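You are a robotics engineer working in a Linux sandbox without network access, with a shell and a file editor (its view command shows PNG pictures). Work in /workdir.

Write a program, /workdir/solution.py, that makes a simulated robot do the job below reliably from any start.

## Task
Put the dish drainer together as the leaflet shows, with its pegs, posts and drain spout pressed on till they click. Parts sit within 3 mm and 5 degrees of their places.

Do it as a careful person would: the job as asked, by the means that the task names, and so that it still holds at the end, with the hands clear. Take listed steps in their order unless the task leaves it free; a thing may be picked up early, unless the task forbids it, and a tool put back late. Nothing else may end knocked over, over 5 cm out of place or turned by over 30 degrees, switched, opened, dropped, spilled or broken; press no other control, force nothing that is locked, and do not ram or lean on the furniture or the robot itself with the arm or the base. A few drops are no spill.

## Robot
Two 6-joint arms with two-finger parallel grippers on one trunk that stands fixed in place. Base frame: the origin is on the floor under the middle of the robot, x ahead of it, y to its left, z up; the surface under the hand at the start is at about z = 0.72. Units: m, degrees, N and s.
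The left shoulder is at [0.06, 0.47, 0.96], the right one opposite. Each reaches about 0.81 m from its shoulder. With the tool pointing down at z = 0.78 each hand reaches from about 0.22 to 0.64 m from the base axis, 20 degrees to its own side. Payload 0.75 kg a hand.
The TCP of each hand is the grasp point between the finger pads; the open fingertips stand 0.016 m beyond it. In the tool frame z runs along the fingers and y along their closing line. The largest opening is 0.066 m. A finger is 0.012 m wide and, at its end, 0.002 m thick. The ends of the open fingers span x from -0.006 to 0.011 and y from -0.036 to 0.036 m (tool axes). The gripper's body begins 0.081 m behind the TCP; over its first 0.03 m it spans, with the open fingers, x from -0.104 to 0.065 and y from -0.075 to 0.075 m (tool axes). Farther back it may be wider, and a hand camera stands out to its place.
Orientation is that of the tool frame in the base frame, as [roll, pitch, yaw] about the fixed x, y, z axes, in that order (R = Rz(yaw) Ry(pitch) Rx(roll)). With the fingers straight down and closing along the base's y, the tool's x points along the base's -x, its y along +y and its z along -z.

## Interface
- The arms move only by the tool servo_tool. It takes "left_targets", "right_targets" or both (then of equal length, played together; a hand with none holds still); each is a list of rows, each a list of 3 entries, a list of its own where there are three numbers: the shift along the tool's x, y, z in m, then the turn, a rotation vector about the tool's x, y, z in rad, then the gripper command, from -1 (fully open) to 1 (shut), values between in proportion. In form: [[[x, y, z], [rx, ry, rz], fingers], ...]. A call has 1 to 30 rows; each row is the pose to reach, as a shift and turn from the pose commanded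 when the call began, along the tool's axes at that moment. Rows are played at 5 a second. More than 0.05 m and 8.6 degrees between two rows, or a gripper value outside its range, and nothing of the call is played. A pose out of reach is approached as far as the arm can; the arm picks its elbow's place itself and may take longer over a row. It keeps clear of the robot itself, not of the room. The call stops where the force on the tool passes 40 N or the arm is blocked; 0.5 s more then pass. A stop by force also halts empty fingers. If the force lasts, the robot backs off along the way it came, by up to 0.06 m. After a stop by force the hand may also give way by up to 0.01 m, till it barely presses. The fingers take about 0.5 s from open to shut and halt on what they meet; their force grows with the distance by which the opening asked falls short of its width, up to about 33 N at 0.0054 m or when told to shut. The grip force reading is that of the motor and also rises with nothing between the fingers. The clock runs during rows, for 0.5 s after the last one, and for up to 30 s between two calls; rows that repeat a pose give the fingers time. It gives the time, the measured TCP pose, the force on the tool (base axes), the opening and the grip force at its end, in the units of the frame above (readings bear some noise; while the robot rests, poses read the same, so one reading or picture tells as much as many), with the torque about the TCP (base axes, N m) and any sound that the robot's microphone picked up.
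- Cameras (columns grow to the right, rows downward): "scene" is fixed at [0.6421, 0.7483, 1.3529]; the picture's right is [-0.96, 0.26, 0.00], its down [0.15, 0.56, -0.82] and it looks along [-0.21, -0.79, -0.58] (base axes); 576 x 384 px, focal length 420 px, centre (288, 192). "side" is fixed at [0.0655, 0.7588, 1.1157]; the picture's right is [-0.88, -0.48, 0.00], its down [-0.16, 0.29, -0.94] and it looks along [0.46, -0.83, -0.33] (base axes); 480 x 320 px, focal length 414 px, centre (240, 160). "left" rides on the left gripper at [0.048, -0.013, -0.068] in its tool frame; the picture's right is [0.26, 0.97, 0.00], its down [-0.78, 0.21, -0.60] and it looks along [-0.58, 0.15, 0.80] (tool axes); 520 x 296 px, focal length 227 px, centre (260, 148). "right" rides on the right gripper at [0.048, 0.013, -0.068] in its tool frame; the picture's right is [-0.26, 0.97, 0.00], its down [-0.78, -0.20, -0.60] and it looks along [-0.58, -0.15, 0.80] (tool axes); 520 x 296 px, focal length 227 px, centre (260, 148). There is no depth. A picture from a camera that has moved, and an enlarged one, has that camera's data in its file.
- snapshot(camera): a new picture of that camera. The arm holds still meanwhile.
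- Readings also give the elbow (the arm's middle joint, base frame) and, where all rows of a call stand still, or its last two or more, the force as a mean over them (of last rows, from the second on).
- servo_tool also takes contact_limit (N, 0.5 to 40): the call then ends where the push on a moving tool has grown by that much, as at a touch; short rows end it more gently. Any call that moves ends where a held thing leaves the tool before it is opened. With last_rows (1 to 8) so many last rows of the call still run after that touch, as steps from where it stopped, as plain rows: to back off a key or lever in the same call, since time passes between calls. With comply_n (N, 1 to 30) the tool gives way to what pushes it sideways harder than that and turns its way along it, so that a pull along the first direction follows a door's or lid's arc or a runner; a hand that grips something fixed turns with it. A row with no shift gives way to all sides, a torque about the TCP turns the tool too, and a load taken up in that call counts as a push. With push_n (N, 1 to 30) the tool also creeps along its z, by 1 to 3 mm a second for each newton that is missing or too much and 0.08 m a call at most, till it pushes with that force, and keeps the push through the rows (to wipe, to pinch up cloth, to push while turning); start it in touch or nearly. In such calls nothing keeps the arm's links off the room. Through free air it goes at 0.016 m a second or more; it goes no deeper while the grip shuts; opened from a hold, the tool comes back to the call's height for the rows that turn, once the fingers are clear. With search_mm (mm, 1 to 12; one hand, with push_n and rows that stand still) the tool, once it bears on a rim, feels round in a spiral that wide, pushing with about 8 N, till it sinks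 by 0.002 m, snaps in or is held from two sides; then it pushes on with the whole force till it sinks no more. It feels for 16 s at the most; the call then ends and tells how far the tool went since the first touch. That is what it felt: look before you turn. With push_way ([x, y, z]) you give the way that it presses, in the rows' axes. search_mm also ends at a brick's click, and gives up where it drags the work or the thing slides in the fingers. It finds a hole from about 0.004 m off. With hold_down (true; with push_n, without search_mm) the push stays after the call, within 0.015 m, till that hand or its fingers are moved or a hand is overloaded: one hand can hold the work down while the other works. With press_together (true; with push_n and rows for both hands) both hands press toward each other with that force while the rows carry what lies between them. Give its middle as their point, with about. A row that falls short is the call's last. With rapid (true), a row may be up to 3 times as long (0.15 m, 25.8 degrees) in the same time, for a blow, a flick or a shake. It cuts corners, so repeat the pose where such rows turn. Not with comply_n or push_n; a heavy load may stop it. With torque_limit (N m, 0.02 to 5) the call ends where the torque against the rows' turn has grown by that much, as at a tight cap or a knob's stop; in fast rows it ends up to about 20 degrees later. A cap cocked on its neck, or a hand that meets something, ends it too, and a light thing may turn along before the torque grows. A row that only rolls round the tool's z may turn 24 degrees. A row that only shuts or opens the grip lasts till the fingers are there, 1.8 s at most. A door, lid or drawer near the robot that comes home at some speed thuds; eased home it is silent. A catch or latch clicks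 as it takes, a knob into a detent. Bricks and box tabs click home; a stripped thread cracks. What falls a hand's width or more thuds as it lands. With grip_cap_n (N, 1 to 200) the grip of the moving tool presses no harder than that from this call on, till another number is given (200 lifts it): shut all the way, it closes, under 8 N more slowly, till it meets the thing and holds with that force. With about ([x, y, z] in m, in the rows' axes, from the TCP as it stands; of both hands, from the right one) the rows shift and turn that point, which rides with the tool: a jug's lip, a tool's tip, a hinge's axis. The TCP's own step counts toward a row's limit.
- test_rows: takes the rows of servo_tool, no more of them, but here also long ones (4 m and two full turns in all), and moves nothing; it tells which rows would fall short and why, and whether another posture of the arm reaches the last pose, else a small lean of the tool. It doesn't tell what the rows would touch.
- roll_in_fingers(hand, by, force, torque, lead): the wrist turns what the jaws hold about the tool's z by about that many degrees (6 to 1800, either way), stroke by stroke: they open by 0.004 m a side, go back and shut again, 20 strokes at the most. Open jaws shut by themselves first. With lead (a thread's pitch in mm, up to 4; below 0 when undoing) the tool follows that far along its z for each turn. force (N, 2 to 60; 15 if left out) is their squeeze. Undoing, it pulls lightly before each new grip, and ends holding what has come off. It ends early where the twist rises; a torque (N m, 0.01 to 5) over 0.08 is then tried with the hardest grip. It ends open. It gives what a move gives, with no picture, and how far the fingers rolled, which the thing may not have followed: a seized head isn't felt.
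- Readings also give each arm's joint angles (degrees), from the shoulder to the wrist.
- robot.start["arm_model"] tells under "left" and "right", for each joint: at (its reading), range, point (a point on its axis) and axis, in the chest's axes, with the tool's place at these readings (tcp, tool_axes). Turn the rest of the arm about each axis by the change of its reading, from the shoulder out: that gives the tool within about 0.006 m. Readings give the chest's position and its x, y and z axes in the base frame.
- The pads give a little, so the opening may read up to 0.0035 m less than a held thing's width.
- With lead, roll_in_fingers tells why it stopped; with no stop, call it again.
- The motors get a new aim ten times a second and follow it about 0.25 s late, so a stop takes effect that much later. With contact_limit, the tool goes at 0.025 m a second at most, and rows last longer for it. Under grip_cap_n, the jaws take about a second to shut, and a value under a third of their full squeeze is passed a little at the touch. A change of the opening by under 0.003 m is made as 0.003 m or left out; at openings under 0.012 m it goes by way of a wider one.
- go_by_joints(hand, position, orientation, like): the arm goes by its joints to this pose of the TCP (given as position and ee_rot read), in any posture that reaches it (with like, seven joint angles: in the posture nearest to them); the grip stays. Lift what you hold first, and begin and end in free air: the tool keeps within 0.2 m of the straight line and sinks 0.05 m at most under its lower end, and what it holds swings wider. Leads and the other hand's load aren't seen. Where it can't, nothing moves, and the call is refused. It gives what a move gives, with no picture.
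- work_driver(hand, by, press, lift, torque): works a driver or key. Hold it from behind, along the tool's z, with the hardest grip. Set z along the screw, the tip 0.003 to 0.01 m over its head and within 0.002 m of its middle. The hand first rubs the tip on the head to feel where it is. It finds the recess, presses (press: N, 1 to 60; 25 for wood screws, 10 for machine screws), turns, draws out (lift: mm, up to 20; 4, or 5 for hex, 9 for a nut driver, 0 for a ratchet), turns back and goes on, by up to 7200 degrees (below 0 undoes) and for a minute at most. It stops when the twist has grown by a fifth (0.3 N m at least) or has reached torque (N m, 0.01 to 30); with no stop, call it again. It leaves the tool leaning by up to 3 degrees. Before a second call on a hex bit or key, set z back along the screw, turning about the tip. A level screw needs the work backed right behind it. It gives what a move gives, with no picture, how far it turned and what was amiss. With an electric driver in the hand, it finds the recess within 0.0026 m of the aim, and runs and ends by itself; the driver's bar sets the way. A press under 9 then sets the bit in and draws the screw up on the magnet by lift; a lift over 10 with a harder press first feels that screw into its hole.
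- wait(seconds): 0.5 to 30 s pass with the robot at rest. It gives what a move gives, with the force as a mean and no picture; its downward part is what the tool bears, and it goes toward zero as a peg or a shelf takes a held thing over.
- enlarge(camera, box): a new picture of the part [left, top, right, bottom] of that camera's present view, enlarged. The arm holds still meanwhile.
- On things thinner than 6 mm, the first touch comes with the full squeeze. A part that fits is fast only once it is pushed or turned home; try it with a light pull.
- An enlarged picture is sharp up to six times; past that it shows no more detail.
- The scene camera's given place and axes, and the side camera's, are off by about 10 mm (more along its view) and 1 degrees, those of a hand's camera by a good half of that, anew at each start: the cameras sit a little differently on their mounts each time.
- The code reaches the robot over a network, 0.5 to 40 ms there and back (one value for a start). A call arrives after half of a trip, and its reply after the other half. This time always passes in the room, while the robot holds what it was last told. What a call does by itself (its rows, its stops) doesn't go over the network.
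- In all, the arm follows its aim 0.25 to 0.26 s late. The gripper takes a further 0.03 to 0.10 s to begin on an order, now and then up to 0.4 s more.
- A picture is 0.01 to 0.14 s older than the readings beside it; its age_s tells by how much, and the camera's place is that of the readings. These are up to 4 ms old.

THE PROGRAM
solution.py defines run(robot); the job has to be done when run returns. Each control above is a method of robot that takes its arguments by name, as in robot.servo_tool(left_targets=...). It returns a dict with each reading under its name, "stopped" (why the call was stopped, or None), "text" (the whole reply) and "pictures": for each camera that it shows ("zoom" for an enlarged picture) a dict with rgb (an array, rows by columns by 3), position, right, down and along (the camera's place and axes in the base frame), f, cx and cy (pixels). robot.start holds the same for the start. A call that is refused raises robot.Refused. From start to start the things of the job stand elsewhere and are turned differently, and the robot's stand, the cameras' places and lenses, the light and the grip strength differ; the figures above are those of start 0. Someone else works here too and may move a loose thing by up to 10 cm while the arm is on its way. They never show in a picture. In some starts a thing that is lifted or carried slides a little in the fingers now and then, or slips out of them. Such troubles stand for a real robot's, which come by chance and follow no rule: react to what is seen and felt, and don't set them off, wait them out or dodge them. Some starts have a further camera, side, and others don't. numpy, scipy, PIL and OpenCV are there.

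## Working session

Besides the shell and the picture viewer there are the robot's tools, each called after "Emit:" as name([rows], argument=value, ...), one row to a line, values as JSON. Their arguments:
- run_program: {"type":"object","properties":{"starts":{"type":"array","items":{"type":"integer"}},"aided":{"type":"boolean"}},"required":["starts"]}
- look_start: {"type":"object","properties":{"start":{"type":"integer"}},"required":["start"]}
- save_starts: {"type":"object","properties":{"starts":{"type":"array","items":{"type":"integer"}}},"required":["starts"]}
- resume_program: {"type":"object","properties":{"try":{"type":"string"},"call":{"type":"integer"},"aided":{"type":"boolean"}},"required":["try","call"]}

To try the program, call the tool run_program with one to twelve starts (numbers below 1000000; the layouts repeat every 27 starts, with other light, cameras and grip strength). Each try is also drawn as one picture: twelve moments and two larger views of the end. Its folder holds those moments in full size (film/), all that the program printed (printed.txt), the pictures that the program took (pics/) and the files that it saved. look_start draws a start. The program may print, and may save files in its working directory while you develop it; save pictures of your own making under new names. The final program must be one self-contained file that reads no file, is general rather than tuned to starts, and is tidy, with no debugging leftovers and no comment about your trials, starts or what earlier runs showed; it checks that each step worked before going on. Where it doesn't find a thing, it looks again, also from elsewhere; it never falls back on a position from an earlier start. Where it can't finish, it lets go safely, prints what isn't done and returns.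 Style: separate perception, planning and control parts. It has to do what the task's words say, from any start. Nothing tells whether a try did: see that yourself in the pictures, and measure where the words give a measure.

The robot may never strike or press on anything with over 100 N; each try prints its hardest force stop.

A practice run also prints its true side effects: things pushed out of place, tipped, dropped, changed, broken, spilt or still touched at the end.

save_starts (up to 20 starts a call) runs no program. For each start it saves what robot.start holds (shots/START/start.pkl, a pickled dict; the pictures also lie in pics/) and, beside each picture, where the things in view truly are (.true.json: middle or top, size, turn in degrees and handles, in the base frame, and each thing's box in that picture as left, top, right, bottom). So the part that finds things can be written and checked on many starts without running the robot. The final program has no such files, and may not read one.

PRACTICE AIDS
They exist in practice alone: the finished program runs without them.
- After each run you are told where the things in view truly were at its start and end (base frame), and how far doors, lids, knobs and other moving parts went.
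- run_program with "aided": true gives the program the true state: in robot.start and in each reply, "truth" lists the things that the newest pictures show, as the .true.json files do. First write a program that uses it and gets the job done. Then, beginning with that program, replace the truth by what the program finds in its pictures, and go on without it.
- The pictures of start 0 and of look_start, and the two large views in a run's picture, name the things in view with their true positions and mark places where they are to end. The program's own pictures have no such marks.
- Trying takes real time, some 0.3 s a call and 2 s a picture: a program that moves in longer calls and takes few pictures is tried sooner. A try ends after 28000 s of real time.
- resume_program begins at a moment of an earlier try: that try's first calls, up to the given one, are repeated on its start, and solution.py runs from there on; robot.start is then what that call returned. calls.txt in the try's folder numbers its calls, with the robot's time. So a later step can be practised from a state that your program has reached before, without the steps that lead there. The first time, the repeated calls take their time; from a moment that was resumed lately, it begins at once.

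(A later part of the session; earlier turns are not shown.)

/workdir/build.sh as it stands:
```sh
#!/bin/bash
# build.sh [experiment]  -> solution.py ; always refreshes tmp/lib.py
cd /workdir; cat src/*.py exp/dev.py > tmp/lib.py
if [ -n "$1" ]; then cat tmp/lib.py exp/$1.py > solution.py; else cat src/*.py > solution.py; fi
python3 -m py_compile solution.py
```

```bash
cd /workdir && cat src/k_plan.py src/m_control.py
```

```text
# =============================================================================
# Planning, 2: grasps, handovers, places to watch from, and routes.
# =============================================================================

Hold = collections.namedtuple("Hold", "arm grasp width")
Plan = collections.namedtuple("Plan", "first meeting second seat")

LOWEST, HIGHEST = np.array([-150, -90, 22, -160, 10, -168]) * DEG, np.array([150, 66, 165, 160, 120, 168]) * DEG
EASY_LOW, EASY_HIGH = np.array([-120, -50, 50, -90, 30, -140]) * DEG, np.array([120, 58, 140, 90, 100, 140]) * DEG
SPARE_OPENING = 13 * MM
STAND_OFF = 35 * MM
LIFT = 35 * MM
HOVER = 20 * MM


def strain(angles):
    """How awkward postures are: endless near a joint's end, a straight elbow or a straight wrist."""
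    share = np.maximum((EASY_LOW - angles) / (EASY_LOW - LOWEST), (angles - EASY_HIGH) / (HIGHEST - EASY_HIGH))
    return np.where(share <= 1, (1, 1, 4, 1, 2, 1) * share.clip(0) ** 2, np.inf).sum(-1)


def tightness(gap, least, ample):
    return math.inf if gap < least * MM else 2 * max((ample * MM - gap) / ((ample - least) * MM), 0) ** 2


def cheapest(guesses, extra, patience=40):
    """The index at which guess + extra(index) is least, and that sum. Extras are dear, and never negative."""
    best, least = None, math.inf
    for flat in np.argsort(guesses, axis=None):
        index = np.unravel_index(flat, guesses.shape)
        patience -= best is not None
        if guesses[index] >= least or patience < 0:
            break
        cost = guesses[index] + extra(*index)
        if cost < least:
            best, least = index, cost
    return best, least


@functools.lru_cache(maxsize=None)
def finger_solids(opening):
    return solids_of([Thing("finger", pose(Y * opening / 2)), Thing("thumb", pose(-Y * opening / 2))])


def opening_for(width):
    return min(width + SPARE_OPENING, WIDEST)


def backed(tool, distance=STAND_OFF):
    return tool @ pose(-Z * distance)


class Planner:
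    def __init__(self, scene):
        self.scene = scene

    def gap(self, solids, obstacles, limit):
        return min(solids.wire[:, 2].min() - self.scene.table.pose[2, 3], solids.gap(obstacles, limit))

    def crowding(self, arm, tool, width, obstacles, part):
        """How tight it is for the open hand at a grasp and on its way there."""
        fingers, palm = finger_solids(opening_for(width)), SHAPES[arm.side + " palm"].solids
        cost = 0.0
        for solids, distance, others, least, ample in (
                (palm, 0, obstacles, 7, 22), (fingers, 0, obstacles, 1.5, 6), (palm, 0, part, 6, 12),
                (fingers, 0, part, 1.5, 3), (fingers, STAND_OFF / 2, obstacles, 1.5, 6), (palm, STAND_OFF, obstacles, 7, 15)):
            if cost < math.inf:
                cost += tightness(self.gap(solids.moved(backed(tool, distance)), others, ample * MM), least, ample)
        return cost

    def options(self, arm, part, at, way, holds, widths):
        """For each grasp, what it costs to have the part at a pose and to move it out along a way: a guess,
        and a function that gives the best turn of the part and what the things around add to the guess."""
        turns = KINDS[part.kind].turns
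        tools = at @ turns[:, None] @ holds
        tilt = np.arccos(-tools[..., 2, 2].clip(-1, 1))
        costs = strain(arm.angles_for(tools)) + np.where(tilt < 82 * DEG, (tilt / (50 * DEG)) ** 2, np.inf)
        costs += 0.3 * strain(arm.angles_for(pose(way) @ tools)) + 0.1 * strain(arm.angles_for(backed(tools)))
        obstacles = solids_of(self.scene.obstacles(part)).near(at[:3, 3], 0.45)
        own, guesses = part.shape.solids.moved(at), costs.min(0)

        @functools.lru_cache(maxsize=None)
        def best(k):
            index, cost = cheapest(costs[:, k], lambda i: self.crowding(arm, tools[i, k], widths[k], obstacles, own))
            return turns[index or 0], cost - guesses[k]
        return guesses, best

    def plan(self, part, home):
        """How to get a part home: with one hand, or else from one hand to the other."""
        kind, arms = KINDS[part.kind], self.scene.arms
        holds, widths, costs = kind.grasps, kind.widths, kind.costs
        holder = next((arm for arm in arms if arm.held is part), None)
        if holder:
            holds, widths, costs = np.r_[holds, [inv(part.local)]], np.r_[widths, holder.width], np.r_[costs, 0]
            takes = {holder: (np.r_[np.full(len(kind.costs), np.inf), 0], lambda k: (pose(), 0.0))}
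        else:
            takes = {arm: self.options(arm, part, part.pose, Z * LIFT, holds, widths) for arm in arms}
        puts = {arm: self.options(arm, part, home, home[:3, 2] * (kind.mouth + HOVER), holds, widths) for arm in arms}

        def single(arm):
            (take, taking), (put, putting) = takes[arm], puts[arm]
            index, cost = cheapest(take + put + costs, lambda k: taking(k)[1] + putting(k)[1], 100)
            if index is None:
                return cost, None
            turn = taking(*index)[0]
            return cost, Plan(Hold(arm, turn @ holds[index], widths[index]), None, None, home @ putting(*index)[0] @ inv(turn))

        def double(giver):
            taker = self.scene.other(giver)
            (take, taking), (put, putting) = takes[giver], puts[taker]
            firsts, seconds = (np.argsort(guess)[:min(np.isfinite(guess).sum(), 400)] for guess in (take + costs, put + costs))
            one, two = holds[firsts], kind.turns[:, None] @ holds[seconds]
            facing = np.einsum("ai,tbi->atb", one[:, :3, 2], two[..., :3, 2])
            apart = np.linalg.norm((one @ FINGERTIP)[:, None, None] - two @ FINGERTIP, axis=-1)
            guesses = (take + costs)[firsts, None, None] + (put + costs)[seconds] + 5 + facing + (1.5 - apart / 0.03).clip(0)
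            guesses[(facing > 0.2) | (apart < 18 * MM)] = np.inf

            def meeting(a, t, b):
                return self.meeting(Hold(giver, one[a], widths[firsts[a]]), Hold(taker, two[t, b], widths[seconds[b]]))

            def extra(a, t, b):
                cost = taking(firsts[a])[1] + putting(seconds[b])[1]
                return cost + meeting(a, t, b)[1] if cost < math.inf else cost

            index, cost = cheapest(guesses, extra, 200)
            if index is None:
                return cost, None
            a, t, b = index
            turn = taking(firsts[a])[0]
            return cost, Plan(Hold(giver, turn @ one[a], widths[firsts[a]]), meeting(*index)[0] @ inv(turn),
                              Hold(taker, turn @ two[t, b], widths[seconds[b]]),
                              home @ putting(seconds[b])[0] @ inv(turn @ kind.turns[t]))

        plans = [single(arm) for arm in takes]
        if min(cost for cost, _ in plans) > 8:
            plans += [double(arm) for arm in takes]
        self.cost = min(cost for cost, _ in plans)
        return min(plans, key=lambda plan: plan[0])[1]

    def hold(self, arm, thing):
        """The best way for an arm to hold a thing where it is."""
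        kind = KINDS[thing.kind]
        guesses, best = self.options(arm, thing, thing.pose, np.zeros(3), kind.grasps, kind.widths)
        index, _ = cheapest(guesses + kind.costs, lambda k: best(k)[1])
        return index and Hold(arm, best(*index)[0] @ kind.grasps[index], kind.widths[index])

    def meeting(self, first, second):
        """A pose of the part in the air at which both hands can hold it, and its cost."""
        hands = [[finger_solids(opening_for(hold.width)).moved(hold.grasp), SHAPES[hold.arm.side + " palm"].solids.moved(hold.grasp)]
                 for hold in (first, second)]
        shut = finger_solids(first.width).moved(first.grasp)
        cost = tightness(shut.gap(finger_solids(second.width).moved(second.grasp), 20 * MM), 9, 20)
        if cost < math.inf:
            cost += tightness(Solids.join(hands[0]).gap(Solids.join(hands[1]), 15 * MM), 9, 15)
            cost += tightness(hands[0][1].gap(hands[1][1], 45 * MM), 25, 45)
        if cost == math.inf:
            return None, cost
        across = unit(first.grasp[:3, 2] - second.grasp[:3, 2])
        level = turn_onto(across, second.arm.base.pose[:3, 3] - first.arm.base.pose[:3, 3])
        middle = (first.grasp[:3, 3] + second.grasp[:3, 3]) / 2
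        poses = MEETING_POSES @ pose(-level @ middle, level)
        poses[:, 2, 3] += self.scene.table.pose[2, 3]
        costs = np.zeros(len(poses))
        for hold in (first, second):
            tools = poses @ hold.grasp
            costs += strain(hold.arm.angles_for(tools)) + 0.3 * strain(hold.arm.angles_for(backed(tools)))
            costs += np.where(tools[:, 2, 2] < 0.15, (1 + tools[:, 2, 2]) ** 2, np.inf)
        return poses[costs.argmin()], cost + costs.min()

    def moving_solids(self, arm, angles):
        tool, forearm = arm.tool_at(angles), arm.base.pose @ link_frames(angles + arm.joints.offsets)[3]
        riders = [thing for thing in self.scene.scenery() if thing.parent is arm.tool]
        return Solids.join([thing.shape.solids.moved(tool @ thing.local) for thing in riders]
                           + [SHAPES["forearm"].solids.moved(forearm)])

    def obstacles(self, arm):
        return solids_of(self.scene.obstacles(arm.held) + self.scene.other(arm).body)

    def rest(self, arm):
        """A posture out of the way, on the arm's own side."""
        return np.array([math.copysign(10, -arm.base.pose[1, 3]), -25, 115, 0, 70, 0]) * DEG

    def route(self, arm, goal):
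        """Postures that lead the arm to a goal clear of everything, or None."""
        obstacles, ends = self.obstacles(arm), (arm.angles, goal)
        tools = [arm.tool_at(angles) for angles in ends]
        gaps = [self.gap(self.moving_solids(arm, angles), obstacles, 40 * MM) for angles in ends]

        def raised(angles, tool):
            inward = unit((arm.base.pose - tool)[:3, 3] * (1, 1, 0))
            shifts = [(Z + inward * share) * height for height in (0.04, 0.08, 0.12, 0.17) for share in (0, 0.4)]
            postures = [arm.angles_for(shifted(tool, shift)) for shift in shifts + [-0.06 * tool[:3, 2]]]
            return [angles] + [posture for posture in postures if strain(posture) < math.inf]

        @functools.lru_cache(maxsize=None)
        def risk(a, b):
            count = int(norm(np.subtract(b, a) * (0.6, 0.6, 0.45, 0.25, 0.3, 0.15)) / 0.02 + 0.99)
            total = 0.0
            for angles in np.linspace(a, b, count + 1)[1:]:
                place = arm.tool_at(angles)[:3, 3]
                allowed = min(gap - 2 * MM + 0.06 * norm(place - tool[:3, 3]) for gap, tool in zip(gaps, tools))
                gap = self.gap(self.moving_solids(arm, angles), obstacles, 40 * MM)
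                total += 0.1 * tightness(gap, min(14, allowed / MM - 0.2 * abs(allowed / MM)), 40)
                if total == math.inf:
                    break
            return total

        middle = np.mean(ends, 0)
        detours = ([], [middle - np.array([0, 15, 0, 0, 0, 0]) * DEG], [np.r_[self.rest(arm)[:3], middle[3:]]])
        routes = [[ends[0], out] + detour + [back, goal]
                  for out in raised(ends[0], tools[0]) for detour in detours for back in raised(goal, tools[1])]
        lengths = np.array([np.linalg.norm(np.diff(route, axis=0) * (1, 1, 1, 0.5, 0.5, 0.3), axis=1).sum() for route in routes])

        def route_risk(k):
            total, stops = 0.0, list(map(tuple, routes[k]))
            for n in [0, -2] + list(range(1, len(stops) - 2)):
                total += risk(stops[n], stops[n + 1]) if total < math.inf else 0
            return total

        index, _ = cheapest(lengths, route_risk, 12)
        return index and routes[index[0]][1:]

    def viewpoint(self, arm, points, busy=(), steep=35 * DEG, shun=()):
        """A posture from which the arm's camera sees the points, clear of the other arm in its busy postures,
        and from another side than the lines of sight that are to be shunned."""
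        other, middle = self.scene.other(arm), points.mean(0)
        eye = arm.camera.local[:3, 3]
        aim = pose(rotation=turn_onto(np.array([0.012, 0, 0.012]) - eye, Z)) @ pose(-eye)
        nearest = max(0.17, 2.0 * np.linalg.norm(points - middle, axis=1).max())
        ranges = np.repeat(nearest + np.array([0, 0.05, 0.11, 0.19, 0.3]), len(VIEW_TURNS))
        sights = np.tile(VIEW_TURNS, (5, 1, 1))
        lines = sights[:, :3, 2]
        sights[:, :3, 3] = middle - lines * ranges[:, None]
        postures = arm.angles_for(sights @ aim)
        guesses = strain(postures) + 6 * ranges + ((np.arcsin(-lines[:, 2]) - steep) / (30 * DEG)) ** 2
        guesses += np.nan_to_num(np.linalg.norm(postures - arm.angles, axis=1)) * 0.3
        for line in shun:
            guesses += 1.5 * (lines @ unit(line)) ** 4
        hands = [self.moving_solids(other, angles) for angles in busy]
        things = [solids_of(self.scene.obstacles(arm.held, other.held))]
        blinds, obstacles = Solids.join(things + hands[-1:]), Solids.join([self.obstacles(arm)] + hands)

        @functools.lru_cache(maxsize=None)
        def hidden(place):
            rays = points - place
            return np.mean((1 - blinds.cast(np.array(place), rays)[0]) * np.linalg.norm(rays, axis=1) > 22 * MM)

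        def extra(k):
            cost = 5 * hidden(tuple(sights[k, :3, 3].round(4)))
            return cost + tightness(self.gap(self.moving_solids(arm, postures[k]), obstacles, 55 * MM), 30, 55)

        index, _ = cheapest(guesses, extra, 120)
        return None if index is None else postures[index]


MEETING_POSES = np.array([pose((x, y, 0.21), rot(Z * yaw * DEG) @ rot(X * lean * DEG) @ rot(Y * roll * DEG))
                          for x in (0.38, 0.46) for y in (-0.05, 0.05) for yaw in (-25, 0, 25) for lean in (-20, 0, 20)
                          for roll in range(0, 360, 20)])
VIEW_TURNS = np.array([pose(rotation=rot(Z * yaw * DEG) @ rot(Y * (90 + dip) * DEG) @ rot(Z * roll * DEG))
                       for yaw in range(0, 360, 15) for dip in (15, 27, 40, 55, 72) for roll in range(0, 360, 45)])
# =============================================================================
# Control, 1: driving an arm whose joints sag and stick.
# =============================================================================

class Trouble(Exception):
    """A step did not work."""


FRICTION = np.array([0.26, 0.68, 0.33, 0.08, 0.08, 0.18]) * DEG
STIFFNESS = np.array([100, 280, 220, 40, 100, 20])
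JOINT_ENDS = np.array([[-174, -103, 12, -174, 2, -174], [174, 69.7, 177, 174, 125, 174]]) * DEG


class Driver:
    """Moves one arm. A joint stays put while its command leads it by 'sag', give or take 'band'."""

    def __init__(self, scene, arm):
        self.scene, self.arm = scene, arm
        self.command, self.anchored = arm.angles, False
        self.sag, self.band = np.zeros(6), FRICTION
        self.opening = WIDEST
        self.heard = ""

    def note(self, reply):
        for arm in self.scene.arms:
            arm.read(reply)
        self.heard += " ".join(re.findall("heard.*", reply["text"]))

    def anchor(self):
        """Rows count from the pose last commanded, so this commands a known one."""
        tool = SHOULDERS[self.arm.side] @ tool_pose(self.arm.angles + self.sag)
        self.command, self.anchored = self.arm.angles + self.sag, True
        self.note(self.scene.robot.go_by_joints(
            hand=self.arm.side, position=tool[:3, 3].tolist(), like=self.arm.joint_readings,
            orientation=Rotation.from_matrix(tool[:3, :3]).as_euler("xyz", True).tolist()))

    def play(self, commands):
        def in_rows(a, b):
            step = between(tool_pose(a), tool_pose(b))
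            return np.linspace(a, b, int(max(norm(step[:3]) / (45 * MM), norm(step[3:]) / (8 * DEG))) + 2)[1:]

        commands = np.vstack([in_rows(a, b) for a, b in zip([self.command, *commands], commands)])
        for first in range(0, len(commands), 30):
            batch = commands[first:first + 30]
            steps = inv(tool_pose(self.command)) @ np.array([tool_pose(angles) for angles in batch])
            fingers = float(np.clip(1 - 2 * self.opening / WIDEST, -1, 1))
            rows = [[step[:3, 3].tolist(), rotvec(step).tolist(), fingers] for step in steps]
            reply = self.scene.robot.servo_tool(**{self.arm.side + "_targets": rows})
            self.note(reply)
            self.command = batch[-1]
            if reply["stopped"] or "out of reach" in reply["text"]:
                self.command, self.anchored = self.arm.angles, False
                raise Trouble(reply["stopped"] or f"the {self.arm.side} arm fell short")

    def follow(self, path, learning, load=0.0):
        """Leads the joints along a path. In free air, where they end teaches their sag and band."""
        path = np.vstack([self.arm.angles, path])
        if np.isnan(path).any():
            raise Trouble(f"out of the {self.arm.side} arm's reach")
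        ways = np.tanh(np.diff(path, axis=0) / (0.06 * DEG))
        commands = np.clip(path[1:] + self.sag + self.band * ways + load, *JOINT_ENDS)
        self.play(commands)
        expected = path[0]
        for command in commands - self.sag:
            expected = np.clip(expected, command - self.band, command + self.band)
        lag = expected - self.arm.angles
        way = np.tanh((expected + self.arm.angles - 2 * path[-2]) / (0.1 * DEG))
        self.sag = np.clip(self.sag + learning * lag, -4 * DEG, 4 * DEG)
        self.band = np.clip(self.band + min(learning, 0.12) * lag * way, 0.6 * FRICTION, 1.5 * FRICTION)

    def travel(self, corners):
        """Goes smoothly through a list of postures."""
        corners = np.vstack([self.arm.angles, corners])
        marks = np.r_[0, np.cumsum(np.linalg.norm(np.diff(corners, axis=0) / (3, 3, 4, 5.5, 5.5, 6.5), axis=1) / DEG)]
        count = int(marks[-1] * 1.25 + 3.5)
        paces = np.cumsum(np.minimum(np.minimum(np.arange(count) + 1, count - np.arange(count) - 0.5), 3))
        self.follow(np.array([np.interp(paces / paces[-1] * marks[-1], marks, column) for column in corners.T]).T, 0.7)
        if not self.anchored:
            self.anchor()

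    def slide(self, goal, pace=10 * MM, learning=0.4):
        """Moves the tool along a straight line."""
        start = self.arm.tool.pose
        step = between(start, goal)
        count = int(max(norm(step[:3]) / pace, norm(step[3:]) / (3 * DEG))) + 1
        shares = np.r_[(np.arange(count) + 0.7) / count, 1]
        self.follow(self.arm.angles_for(np.array([nudged(start, step * share) for share in shares])), learning)

    def steer(self, goal, learning=0.3):
        self.follow(self.arm.angles_for(goal), learning)

    def bear(self, goal, force, point):
        """Holds a pose while pushing at a point with a force."""
        levers = jacobian(self.arm.angles + self.arm.joints.offsets, apply(inv(self.arm.base.pose), point))[:3]
        self.follow(self.arm.angles_for(goal), 0, force @ levers / STIFFNESS)

    def miss(self, goal, points=None):
        """How far points that ride with the tool are from where the goal would have them."""
        points = np.zeros((1, 3)) if points is None else apply(inv(self.arm.tool.pose), points)
        return np.linalg.norm(apply(goal, points) - apply(self.arm.tool.pose, points), axis=1).max()

    def settle(self, goal, tolerance, points=None, tries=8):
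        for _ in range(tries):
            if self.miss(goal, points) < tolerance:
                return
            self.steer(goal)

    def creep(self, goal, pace):
        """Moves along a straight line in steps, each of which makes up for the errors of the last."""
        start = self.arm.tool.pose
        step = between(start, goal)
        count = int(norm(step[:3]) / pace) + 1
        for k in range(count):
            self.steer(nudged(start, step * (k + 1) / count), 0.2)

    def grip(self, opening):
        self.opening = min(opening, WIDEST)
        self.play([self.arm.angles + self.sag] * 3)
```

```bash
cd /workdir && cat src/n_skill.py exp/dev.py exp/e5.py
```

```text
# =============================================================================
# Control, 2: taking a part, passing it on and setting it into its seat.
# =============================================================================

PINCH = pose(FINGERTIP[:3] - 7 * MM * Z)
PLAY_IN_HAND = spread((0.5, 0.1, 0.5), (1, 1.5, 1))


class Hands:
    def __init__(self, scene, planner):
        self.scene, self.planner = scene, planner
        self.drivers = {arm: Driver(scene, arm) for arm in scene.arms}
        for driver in self.drivers.values():
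            driver.anchor()

    def holder(self, part):
        return next(arm for arm in self.scene.arms if arm.held is part)

    def go(self, arm, posture):
        if np.isnan(posture).any():
            raise Trouble(f"out of the {arm.side} arm's reach")
        route, other = self.planner.route(arm, posture), self.scene.other(arm)
        if not route and not other.held:
            self.drivers[other].travel(self.planner.route(other, self.planner.rest(other)) or [other.angles])
            route = self.planner.route(arm, posture)
        if not route:
            raise Trouble(f"no free way for the {arm.side} arm")
        self.drivers[arm].travel(route)

    def rest(self, arm):
        if norm(arm.angles - self.planner.rest(arm)) > 10 * DEG:
            self.go(arm, self.planner.rest(arm))

    def make_room(self, arm, tool):
        other = self.scene.other(arm)
        hand = self.planner.moving_solids(arm, arm.angles_for(tool))
        if not other.held and hand.gap(solids_of(other.body), 0.08) < 0.08:
            self.rest(other)

    def watch(self, arm, points, busy=(), **wishes):
        posture = self.planner.viewpoint(arm, points, busy, **wishes)
        if posture is None:
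            self.rest(arm)
        else:
            self.go(arm, posture)

    def review(self, part, points=None, names=None):
        """Looks how the part sits in the hand now."""
        arm = self.holder(part)
        self.scene.belief.loosen(part, PLAY_IN_HAND, arm.tool.pose @ PINCH)
        self.scene.look(part.points() if points is None else points, names)

    def grasp(self, thing, hold):
        arm, driver = hold.arm, self.drivers[hold.arm]
        self.make_room(arm, thing.pose @ hold.grasp)
        driver.opening = opening_for(hold.width)
        self.go(arm, arm.angles_for(backed(thing.pose @ hold.grasp)))
        self.scene.look(thing.points())
        driver.slide(backed(thing.pose @ hold.grasp, 20 * MM))
        driver.settle(backed(thing.pose @ hold.grasp, 20 * MM), 2 * MM, tries=3)
        self.scene.look(thing.points(), [arm.side])
        driver.slide(thing.pose @ hold.grasp, 7 * MM)
        driver.settle(thing.pose @ hold.grasp, 1.2 * MM, tries=5)
        driver.grip(0.0)
        if not -5 * MM < arm.width - hold.width < 4 * MM:
            raise Trouble(f"the fingers missed the {thing.kind}")

    def take(self, part, hold):
        """Grasps a part, which brings it midway between the fingers."""
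        self.grasp(part, hold)
        pinch, aimed = hold.arm.tool.pose @ PINCH, part.pose @ hold.grasp @ PINCH
        closing = pinch[:3, 1]
        centred = shifted(part.pose, closing * (closing @ (pinch - aimed)[:3, 3]))
        self.scene.attach(part, hold.arm.tool, centred, spread((1.5, 0.4, 1.5), (2, 3, 2)), pinch)

    def lift(self, part):
        arm = self.holder(part)
        self.drivers[arm].creep(shifted(arm.tool.pose, Z * 20 * MM), 6 * MM)
        self.drivers[arm].slide(shifted(arm.tool.pose, Z * (LIFT - 20 * MM)))
        self.review(part)

    def hand_over(self, part, plan):
        giver = plan.first.arm
        tool = plan.meeting @ inv(part.local)
        self.make_room(giver, tool)
        self.go(giver, giver.angles_for(tool))
        self.review(part)
        self.take(part, plan.second)
        self.drivers[giver].grip(opening_for(plan.first.width))
        self.drivers[giver].slide(backed(giver.tool.pose, 50 * MM))
        self.review(part)

    def put(self, part, base, seat):
        Fitting(self, part, base, seat).run()


class Fitting:
    """Setting one held part into its seat."""

    def __init__(self, hands, part, base, seat):
        self.hands, self.scene, self.part, self.base, self.seat = hands, hands.scene, part, base, seat
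        self.kind, self.arm = KINDS[part.kind], hands.holder(part)
        self.driver = hands.drivers[self.arm]

    def home(self, height=0.0):
        return self.base.pose @ self.seat @ pose(Z * height)

    def goal(self, height):
        return self.home(height) @ inv(self.part.local)

    def offsets(self):
        return apply(inv(self.home()) @ self.part.pose, self.kind.tips) - self.kind.tips

    def height(self):
        return self.offsets()[:, 2].mean()

    def astray(self):
        return np.linalg.norm(self.offsets()[:, :2], axis=1).max()

    def mouth_points(self):
        return np.vstack([apply(self.home(self.kind.mouth + height * MM), self.kind.tips) for height in (-10, 0, 20)])

    def review(self, points=None, names=None):
        self.scene.belief.loosen(self.base, spread((0.2, 0.2, 0), (0, 0, 0.05)))
        self.hands.review(self.part, points, names)

    def approach(self):
        arm, mouth = self.arm, self.kind.mouth
        postures = [arm.angles_for(tool) for tool in (self.goal(mouth + HOVER), self.goal(0), self.goal(mouth))]
        self.hands.watch(self.scene.other(arm), self.mouth_points(), postures)
        self.hands.go(arm, postures[0])
        self.hands.review(self.part, np.r_[self.part.points(), self.mouth_points()])
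        self.driver.slide(self.goal(mouth + 6 * MM))

    def enter(self):
        """Pecks at the mouth: the arm's aim scatters by more than the part's play."""
        mouth, aim = self.kind.mouth, np.zeros(3)
        for _ in range(15):
            self.hands.review(self.part, self.mouth_points())
            for height in (4, 3, 2.5, 2, 2):
                if self.astray() < 0.9 * MM and mouth + 0.5 * MM < self.height() < mouth + 4.5 * MM:
                    break
                self.driver.steer(self.goal(mouth + height * MM))
                say("aim", self.arm, self.part, self.home())
            for depth in (1, 3, 6):
                self.driver.steer(shifted(self.goal(mouth - depth * MM), aim), 0)
                say("peck", self.arm, self.part, self.home())
                if self.height() < mouth - 2.5 * MM or self.astray() > 1.6 * MM:
                    break
            self.review(self.mouth_points())
            say("seen", self.arm, self.part, self.home())
            if self.offsets()[:, 2].max() < mouth - 1.5 * MM:
                return
            self.driver.steer(self.goal(mouth + 3 * MM))
        raise Trouble(f"the {self.part.kind} doesn't go in")

    def push(self, force, ahead=0.0):
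        self.driver.bear(self.goal(self.height() - ahead), -force * self.home()[:3, 2], self.part.pose[:3, 3])

    def sink(self):
        force = 0
        while force < 6 and self.height() > 0.4 * MM:
            before = self.height()
            self.push(force, min(before, max(3 * MM, before / 6)))
            force = force + 2 if self.height() > before - 0.5 * MM else max(force - 1, 0)
            say(f"sink {force}", self.arm, self.part, self.home())
        self.review()
        say("sunk", self.arm, self.part, self.home())

    def press(self):
        """Presses till the part clicks. The other hand holds the tray against a level push."""
        axis, helper = self.home()[:3, 2], self.hands.drivers[self.scene.other(self.arm)]
        level = axis[2] < 0.5
        if level:
            hold = self.hands.planner.hold(helper.arm, self.base)
            self.push(0)
            self.hands.grasp(self.base, hold)
        stay = helper.arm.tool.pose

        def bear(force):
            if level:
                helper.bear(stay, max(force - 4, 0) * axis - min(force, 6) * Z, stay[:3, 3])
            self.push(force)

        force = 5
        while "snap" not in self.driver.heard and force < 45 and norm(self.arm.force) < 34:
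            force += 4
            bear(force)
            if level:
                self.scene.belief.loosen(self.base, spread((3, 3, 0), (0, 0, 1)))
            self.review(names=[arm.side for arm in self.scene.arms])
            say(f"press {force} {self.base.pose[:2,3]/MM} {yaw_of(self.base.pose)/DEG:.1f} {helper.arm.force}", self.arm, self.part, self.home())
        if level:
            for force in np.linspace(force, 0, 5)[1:]:
                bear(force)
            helper.grip(opening_for(hold.width))
            helper.slide(backed(helper.arm.tool.pose))
            self.scene.belief.loosen(self.base, spread((3, 3, 0), (0, 0, 1)))
            self.review(self.base.points())

    def release(self):
        self.push(0)
        say("relaxed", self.arm, self.part, self.home())
        width = self.arm.width
        self.driver.grip(width + 5.5 * MM)
        self.scene.attach(self.part, self.base, self.part.pose, spread(1, 2))
        self.driver.grip(opening_for(width))
        self.driver.slide(backed(self.arm.tool.pose))
        self.scene.look(self.part.points())
        say("RELEASED", self.arm, self.part, self.home())

    def run(self):
        self.driver.heard = ""
        self.approach()
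        self.enter()
        self.sink()
        if self.kind.clicks:
            self.press()
        self.release()




# ---------------------------------------------------------------- development only
import pickle, time, json
np.set_printoptions(precision=2, suppress=True, linewidth=220)
def draw(matches, pictures, scale=1):
    out=[]
    for p in pictures:
        im=cv2.resize(np.clip(p.rgb[:,:,::-1],0,255).astype(np.uint8),None,fx=scale,fy=scale,interpolation=cv2.INTER_CUBIC)
        for m in matches:
            if m.picture is p:
                for px,w in zip(m.pixels,m.weights):
                    cv2.circle(im,tuple(np.round((px+0.5)*scale-0.5).astype(int)),1,(0,255,0) if w>0.5 else (0,0,255),-1)
        out.append(im)
    return out
def tile(ims,cols):
    h=max(i.shape[0] for i in ims); w=max(i.shape[1] for i in ims); M=np.zeros(((len(ims)+cols-1)//cols*h,cols*w,3),np.uint8)
    for k,i in enumerate(ims): M[k//cols*h:k//cols*h+i.shape[0],k%cols*w:k%cols*w+i.shape[1]]=i
    return M
def kind_of(t): return [k for k in ('hoop','peg','post','rail','cup','divider','spout') if k in t['name']][0]
def truth_layout(start):
    tr={}
    for c in ('scene','side','left','right'):
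        for t in json.load(open(f'/workdir/shots/{start%27}/pics/000_{c}.true.json'))['things']: tr[t['name'],tuple(t['centre'])]=t
    W=[]
    for t in tr.values():
        k=kind_of(t); x,y,z=t['centre']; yaw=t['yaw']*DEG
        if k in('hoop','peg','post','divider'): T=flat_pose(x,y,0.728,0)
        elif k=='spout': T=pose((x,y,0.7295),rot(Z*yaw)@rot(Y*93*DEG))@pose(-Z*0.025)
        else: T=flat_pose(x,y,0.72,yaw+(math.pi/2 if k=='cup' else 0))
        W.append((k,T))
        if k=='divider': c=np.array([x+0.09,y-0.33,0.72])
    return [('tray',pose(c)),('peg board',pose(c+[0.07,-0.32,0])),('hoop board',pose(c+[0.05,0.282,0])),('divider stand',pose(c+[-0.09,0.33,0]))]+W
LEAFLET={}
def scene_from_truth(robot,start,sig=None):
    sc=Scene(robot)
    for k,T in truth_layout(start):
        sc.add(k,T,spread((3,3,0.3),(0.1,0.1,1)) if k not in('hoop','peg','post','divider','spout') else spread((2,2,0.5),1))
    c=sc.things[0].pose
    sc.add('leaflet',c@flat_pose(0.225,0.04,0,0),spread((0.01,0.01,0),0)); sc.things[-1].shape.points=sc.things[-1].shape.points*0+9
    return sc
def describe(arm,T):
    return f"{arm.side[0]} tilt {angle_between(T[:3,2],-Z)/DEG:.0f} roll {math.asin(T[2,1])/DEG:.0f} q {np.round(arm.angles_for(T)/DEG).astype(int).tolist()}"
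def describe_plan(part,plan):
    s=describe(plan.first.arm,part.pose@plan.first.grasp)+f" at {np.round(apply(plan.first.grasp,FINGERTIP[:3]-8*MM*Z)/MM).astype(int).tolist()}"
    last=plan.second or plan.first
    if plan.second: s+=' >> '+describe(plan.first.arm,plan.meeting@plan.first.grasp)+' | '+describe(last.arm,plan.meeting@last.grasp)+f" at {np.round(apply(last.grasp,FINGERTIP[:3]-8*MM*Z)/MM).astype(int).tolist()}"
    return s+' -> '+describe(last.arm,plan.seat@last.grasp)
import os,builtins
def print(*a,**k):
    if '/runs/' in os.getcwd():
        with open('log.txt','a') as f: builtins.print(*a,file=f)
    else: builtins.print(*a)
def start_number(): return int(os.getcwd().split('start')[-1].split('_')[0])
DBG=dict(n=0,truth={},save=True,time=0)
_fit0=fit
_pic0=Picture.__init__
def _pic(self,shot,camera): _pic0(self,shot,camera); self.raw=shot['rgb']
Picture.__init__=_pic
def fit(belief,pictures,things,scenery):
    m=_fit0(belief,pictures,things,scenery)
    if DBG['save'] and pictures:
        cv2.imwrite(f"look{DBG['n']:03d}.jpg",tile(draw(m,pictures),2))
        pickle.dump(([dict(rgb=cv2.imencode('.jpg',p.raw,[1,96])[1],f=p.f,cx=p.centre[0]+.5,cy=p.centre[1]+.5,pose=p.camera.pose) for p in pictures],[(t.kind,t.pose) for t in scenery]),open(f"look{DBG['n']:03d}.pkl",'wb')); DBG['n']+=1
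    DBG['m']=m
    return m
class Spy:
    def __init__(self,robot): self.r=robot; self.start=robot.start; self.Refused=robot.Refused; self.calls=0
    def __getattr__(self,name):
        def call(**k):
            rep=getattr(self.r,name)(**k); self.calls+=1
            DBG['last']=rep; DBG['time']=rep.get('time',DBG['time'])
            if 'truth' in rep: DBG['truth']=rep['truth']
            if name=='servo_tool':
                DBG['move']=rep
                extra=[l for l in rep['text'].split('\n') if not re.match(r'(left|right)(_| joints allow)|time|chest',l) and l.strip()]
                if extra and extra!=DBG.get('extra'): print('   TEXT',extra)
                DBG['extra']=extra
            return rep
        return call
def truth_of(thing):
    tr=DBG['truth']; tr=tr['things'] if isinstance(tr,dict) and 'things' in tr else tr
    c=[t for t in tr if kind_of(t)==thing.kind]
    if not c: return ''
    t=min(c,key=lambda t:norm(t['centre']-thing.middle))
    return f"truth-est {(t['centre']-thing.middle)/MM} tilt {t['tilt']} yaw {t['yaw']}"
def say(tag,arm,part,ref=None):
    s=f"[{DBG['time']:.0f}s L{DBG['n']-1}] {tag} w {arm.width/MM:.1f} F {np.round(arm.force)}"
    if ref is not None:
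        d=between(pose(),inv(ref)@part.pose); s+=f" off {d[:3]/MM} {d[3:]/DEG}"
    print(s,'sup %.2f/%d'%support(DBG['m'],part),truth_of(part),flush=True)

def register():
    import sys,types
    m=types.ModuleType(__name__); m.__dict__.update(globals()); sys.modules['<run_path>']=m
def checkpoint(name,robot,scene,*state):
    register(); pickle.dump(PLAYS,open('plays.pkl','wb'))
    scene.robot=None; pickle.dump((scene,)+state,open(f'ck_{name}_{robot.calls+DBG.get("calls0",0)}.pkl','wb')); scene.robot=robot
def restore(path,robot):
    register()
    state=pickle.load(open(path,'rb')); state[0].robot=robot; DBG['calls0']=int(path.split('_')[-1][:-4]); return state

PLAYS=[]
_play0=Driver.play
def _play(self,commands):
    q0=self.arm.angles; t0=DBG['time']
    try: _play0(self,commands)
    finally: PLAYS.append(dict(side=self.arm.side,q0=q0,c=np.array(commands),q=self.arm.angles,t0=t0,t=DBG['time'],F=self.arm.force,held=self.arm.held and self.arm.held.kind,tag=DBG.get('tag')))
Driver.play=_play
def survey(robot):
    sc=scene_from_truth(robot,start_number()); P=Planner(sc)
    sc.fit([Picture(s,sc.cameras[n]) for n,s in sc.shots.items()])
    H=Hands(sc,P); tray=sc.things[0]; L,R=sc.arms
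    for arm in sc.arms:
        lines=[]
        for steep in (60,40):
            H.watch(arm,apply(tray.pose,tray.shape.points[::20]),steep=steep*DEG,shun=lines)
            lines.append(arm.camera.pose[:3,2])
            m=sc.fit([sc.shoot(arm.side),sc.shoot('scene',apply(tray.pose,tray.shape.points))])
        H.rest(arm)
    return sc,H,[],0
def run(robot):
    robot=Spy(robot); DBG['truth']=robot.start['truth']
    sc,H,done,first=restore(RESUME,robot) if RESUME else survey(robot); P=H.planner
    try:
      for n,(kind,base,s) in enumerate((k,b,s) for k,b,seats in STEPS for s in seats):
        if n<first or n not in ONLY: continue
        checkpoint(f'{n}{kind}',robot,sc,H,done,n)
        base=[t for t in sc.things if t.kind==base][0]; home=base.pose@s
        part=min((t for t in sc.things if t.kind==kind and t not in done),key=lambda t:norm((t.pose-home)[:3,3]*(3,1,1)))
        plan=P.plan(part,home); print('=====',n,kind,plan and describe_plan(part,plan))
        if not plan: continue
        local=inv(base.pose)@plan.seat; p0=part.pose
        H.take(part,plan.first); H.lift(part); say('LIFTED',plan.first.arm,part,p0)
        if plan.second: H.hand_over(part,plan); say('PASSED',plan.second.arm,part,plan.meeting)
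        H.put(part,base,local); done.append(part)
    except Exception:
        import traceback; print(traceback.format_exc())
    finally: pickle.dump(PLAYS,open('plays.pkl','wb'))
RESUME=None
ONLY=range(9,16)
```

View /workdir/start0/pics/000_scene.png

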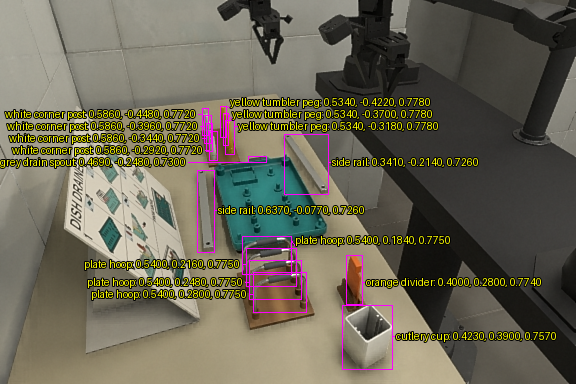

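```bash
cd /workdir && ./build.sh e5 && cat tmp/ed.py tmp/t3.py
```

```text
def sub(path,*pairs):
    path='/workdir/'+(path if '/' in path else 'src/'+path+'.py'); s=open(path).read()
    for a,b in zip(pairs[::2],pairs[1::2]):
        if isinstance(a,tuple):
            i=s.index(a[0]); j=s.index(a[1],i+1) if a[1] else len(s); s=s[:i]+b+s[j:]
        else:
            assert s.count(a)==1,(s.count(a),a); s=s.replace(a,b)
    open(path,'w').write(s)
from lib import *
import sys,types
for st in eval(sys.argv[1]):
    sc=scene_from_truth(types.SimpleNamespace(start=pickle.load(open(f'../shots/{st}/start.pkl','rb'))),st)
    P=Planner(sc); done=[]; line=f'{st} {sc.things[0].pose[:2,3]}'; t0=time.time()
    for kind,base,seats in STEPS:
        base=[t for t in sc.things if t.kind==base][0]
        line+=' '+kind
        for s in seats:
            home=base.pose@s
            part=min((t for t in sc.things if t.kind==kind and t not in done),key=lambda t:norm((t.pose-home)[:3,3]*(3,1,1)))
            t=time.time(); plan=P.plan(part,home)
            line+=f' {P.cost:.0f}'+('H' if plan and plan.second else '')
            if len(sys.argv)>2 and (kind in sys.argv[2] or sys.argv[2]=='all'): print('  ',kind,f'{P.cost:.1f} {time.time()-t:.1f}s',plan and describe_plan(part,plan))
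            sc.attach(part,base,home,spread(1,1)); done.append(part)
    print(line,f'{time.time()-t0:.0f}s')
```

Emit:
run_program(starts=[9], aided=true)

```text
start 9: the program ran to its end; ended at 470 s after 511 calls; force stops 0; side effects: none; picture: runs/019_start9/film.png
truly, at the start (base frame, m): plate hoop middle [0.49, 0.33, 0.775], turned -90.0 degrees; plate hoop middle [0.49, 0.298, 0.775], turned -90.0 degrees; plate hoop middle [0.49, 0.266, 0.775], turned -90.0 degrees; plate hoop middle [0.49, 0.234, 0.775], turned -90.0 degrees; cutlery cup middle [0.294, 0.292, 0.757], turned 2.0 degrees; orange divider middle [0.35, 0.33, 0.774], turned -90.0 degrees; side rail middle [0.283, 0.01, 0.726], turned -87.0 degrees; side rail middle [0.582, 0.061, 0.726], turned -92.0 degrees; yellow tumbler peg middle [0.484, -0.268, 0.778], turned -90.0 degrees; yellow tumbler peg middle [0.484, -0.32, 0.778], turned -90.0 degrees; yellow tumbler peg middle [0.484, -0.372, 0.778], turned -90.0 degrees; white corner post middle [0.536, -0.242, 0.772], turned -90.0 degrees; white corner post middle [0.536, -0.294, 0.772], turned -90.0 degrees; white corner post middle [0.536, -0.346, 0.772], turned -90.0 degrees; white corner post middle [0.536, -0.398, 0.772], turned -90.0 degrees; grey drain spout middle [0.711, -0.333, 0.73], turned -164.0 degrees
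truly, at the end (base frame, m): plate hoop middle [0.49, 0.33, 0.775], turned -90.0 degrees; plate hoop middle [0.49, 0.298, 0.775], turned -90.0 degrees; plate hoop middle [0.49, 0.266, 0.775], turned -90.0 degrees; plate hoop middle [0.49, 0.234, 0.775], turned -90.0 degrees; cutlery cup middle [0.294, 0.292, 0.757], turned 2.0 degrees; orange divider middle [0.35, 0.33, 0.774], turned -90.0 degrees; side rail middle [0.349, 0.003, 0.831], turned -90.0 degrees; side rail middle [0.582, 0.061, 0.726], turned -92.0 degrees; yellow tumbler peg middle [0.493, -0.27, 0.779], turned -79.0 degrees; yellow tumbler peg middle [0.484, -0.32, 0.778], turned -90.0 degrees; yellow tumbler peg middle [0.484, -0.372, 0.778], turned -90.0 degrees; white corner post middle [0.528, 0.148, 0.798], turned -164.0 degrees; white corner post middle [0.348, 0.147, 0.798], turned 74.0 degrees; white corner post middle [0.531, -0.142, 0.798], turned -150.0 degrees; white corner post middle [0.351, -0.143, 0.798], turned -71.0 degrees; grey drain spout middle [0.396, -0.187, 0.743], turned -180.0 degrees
```

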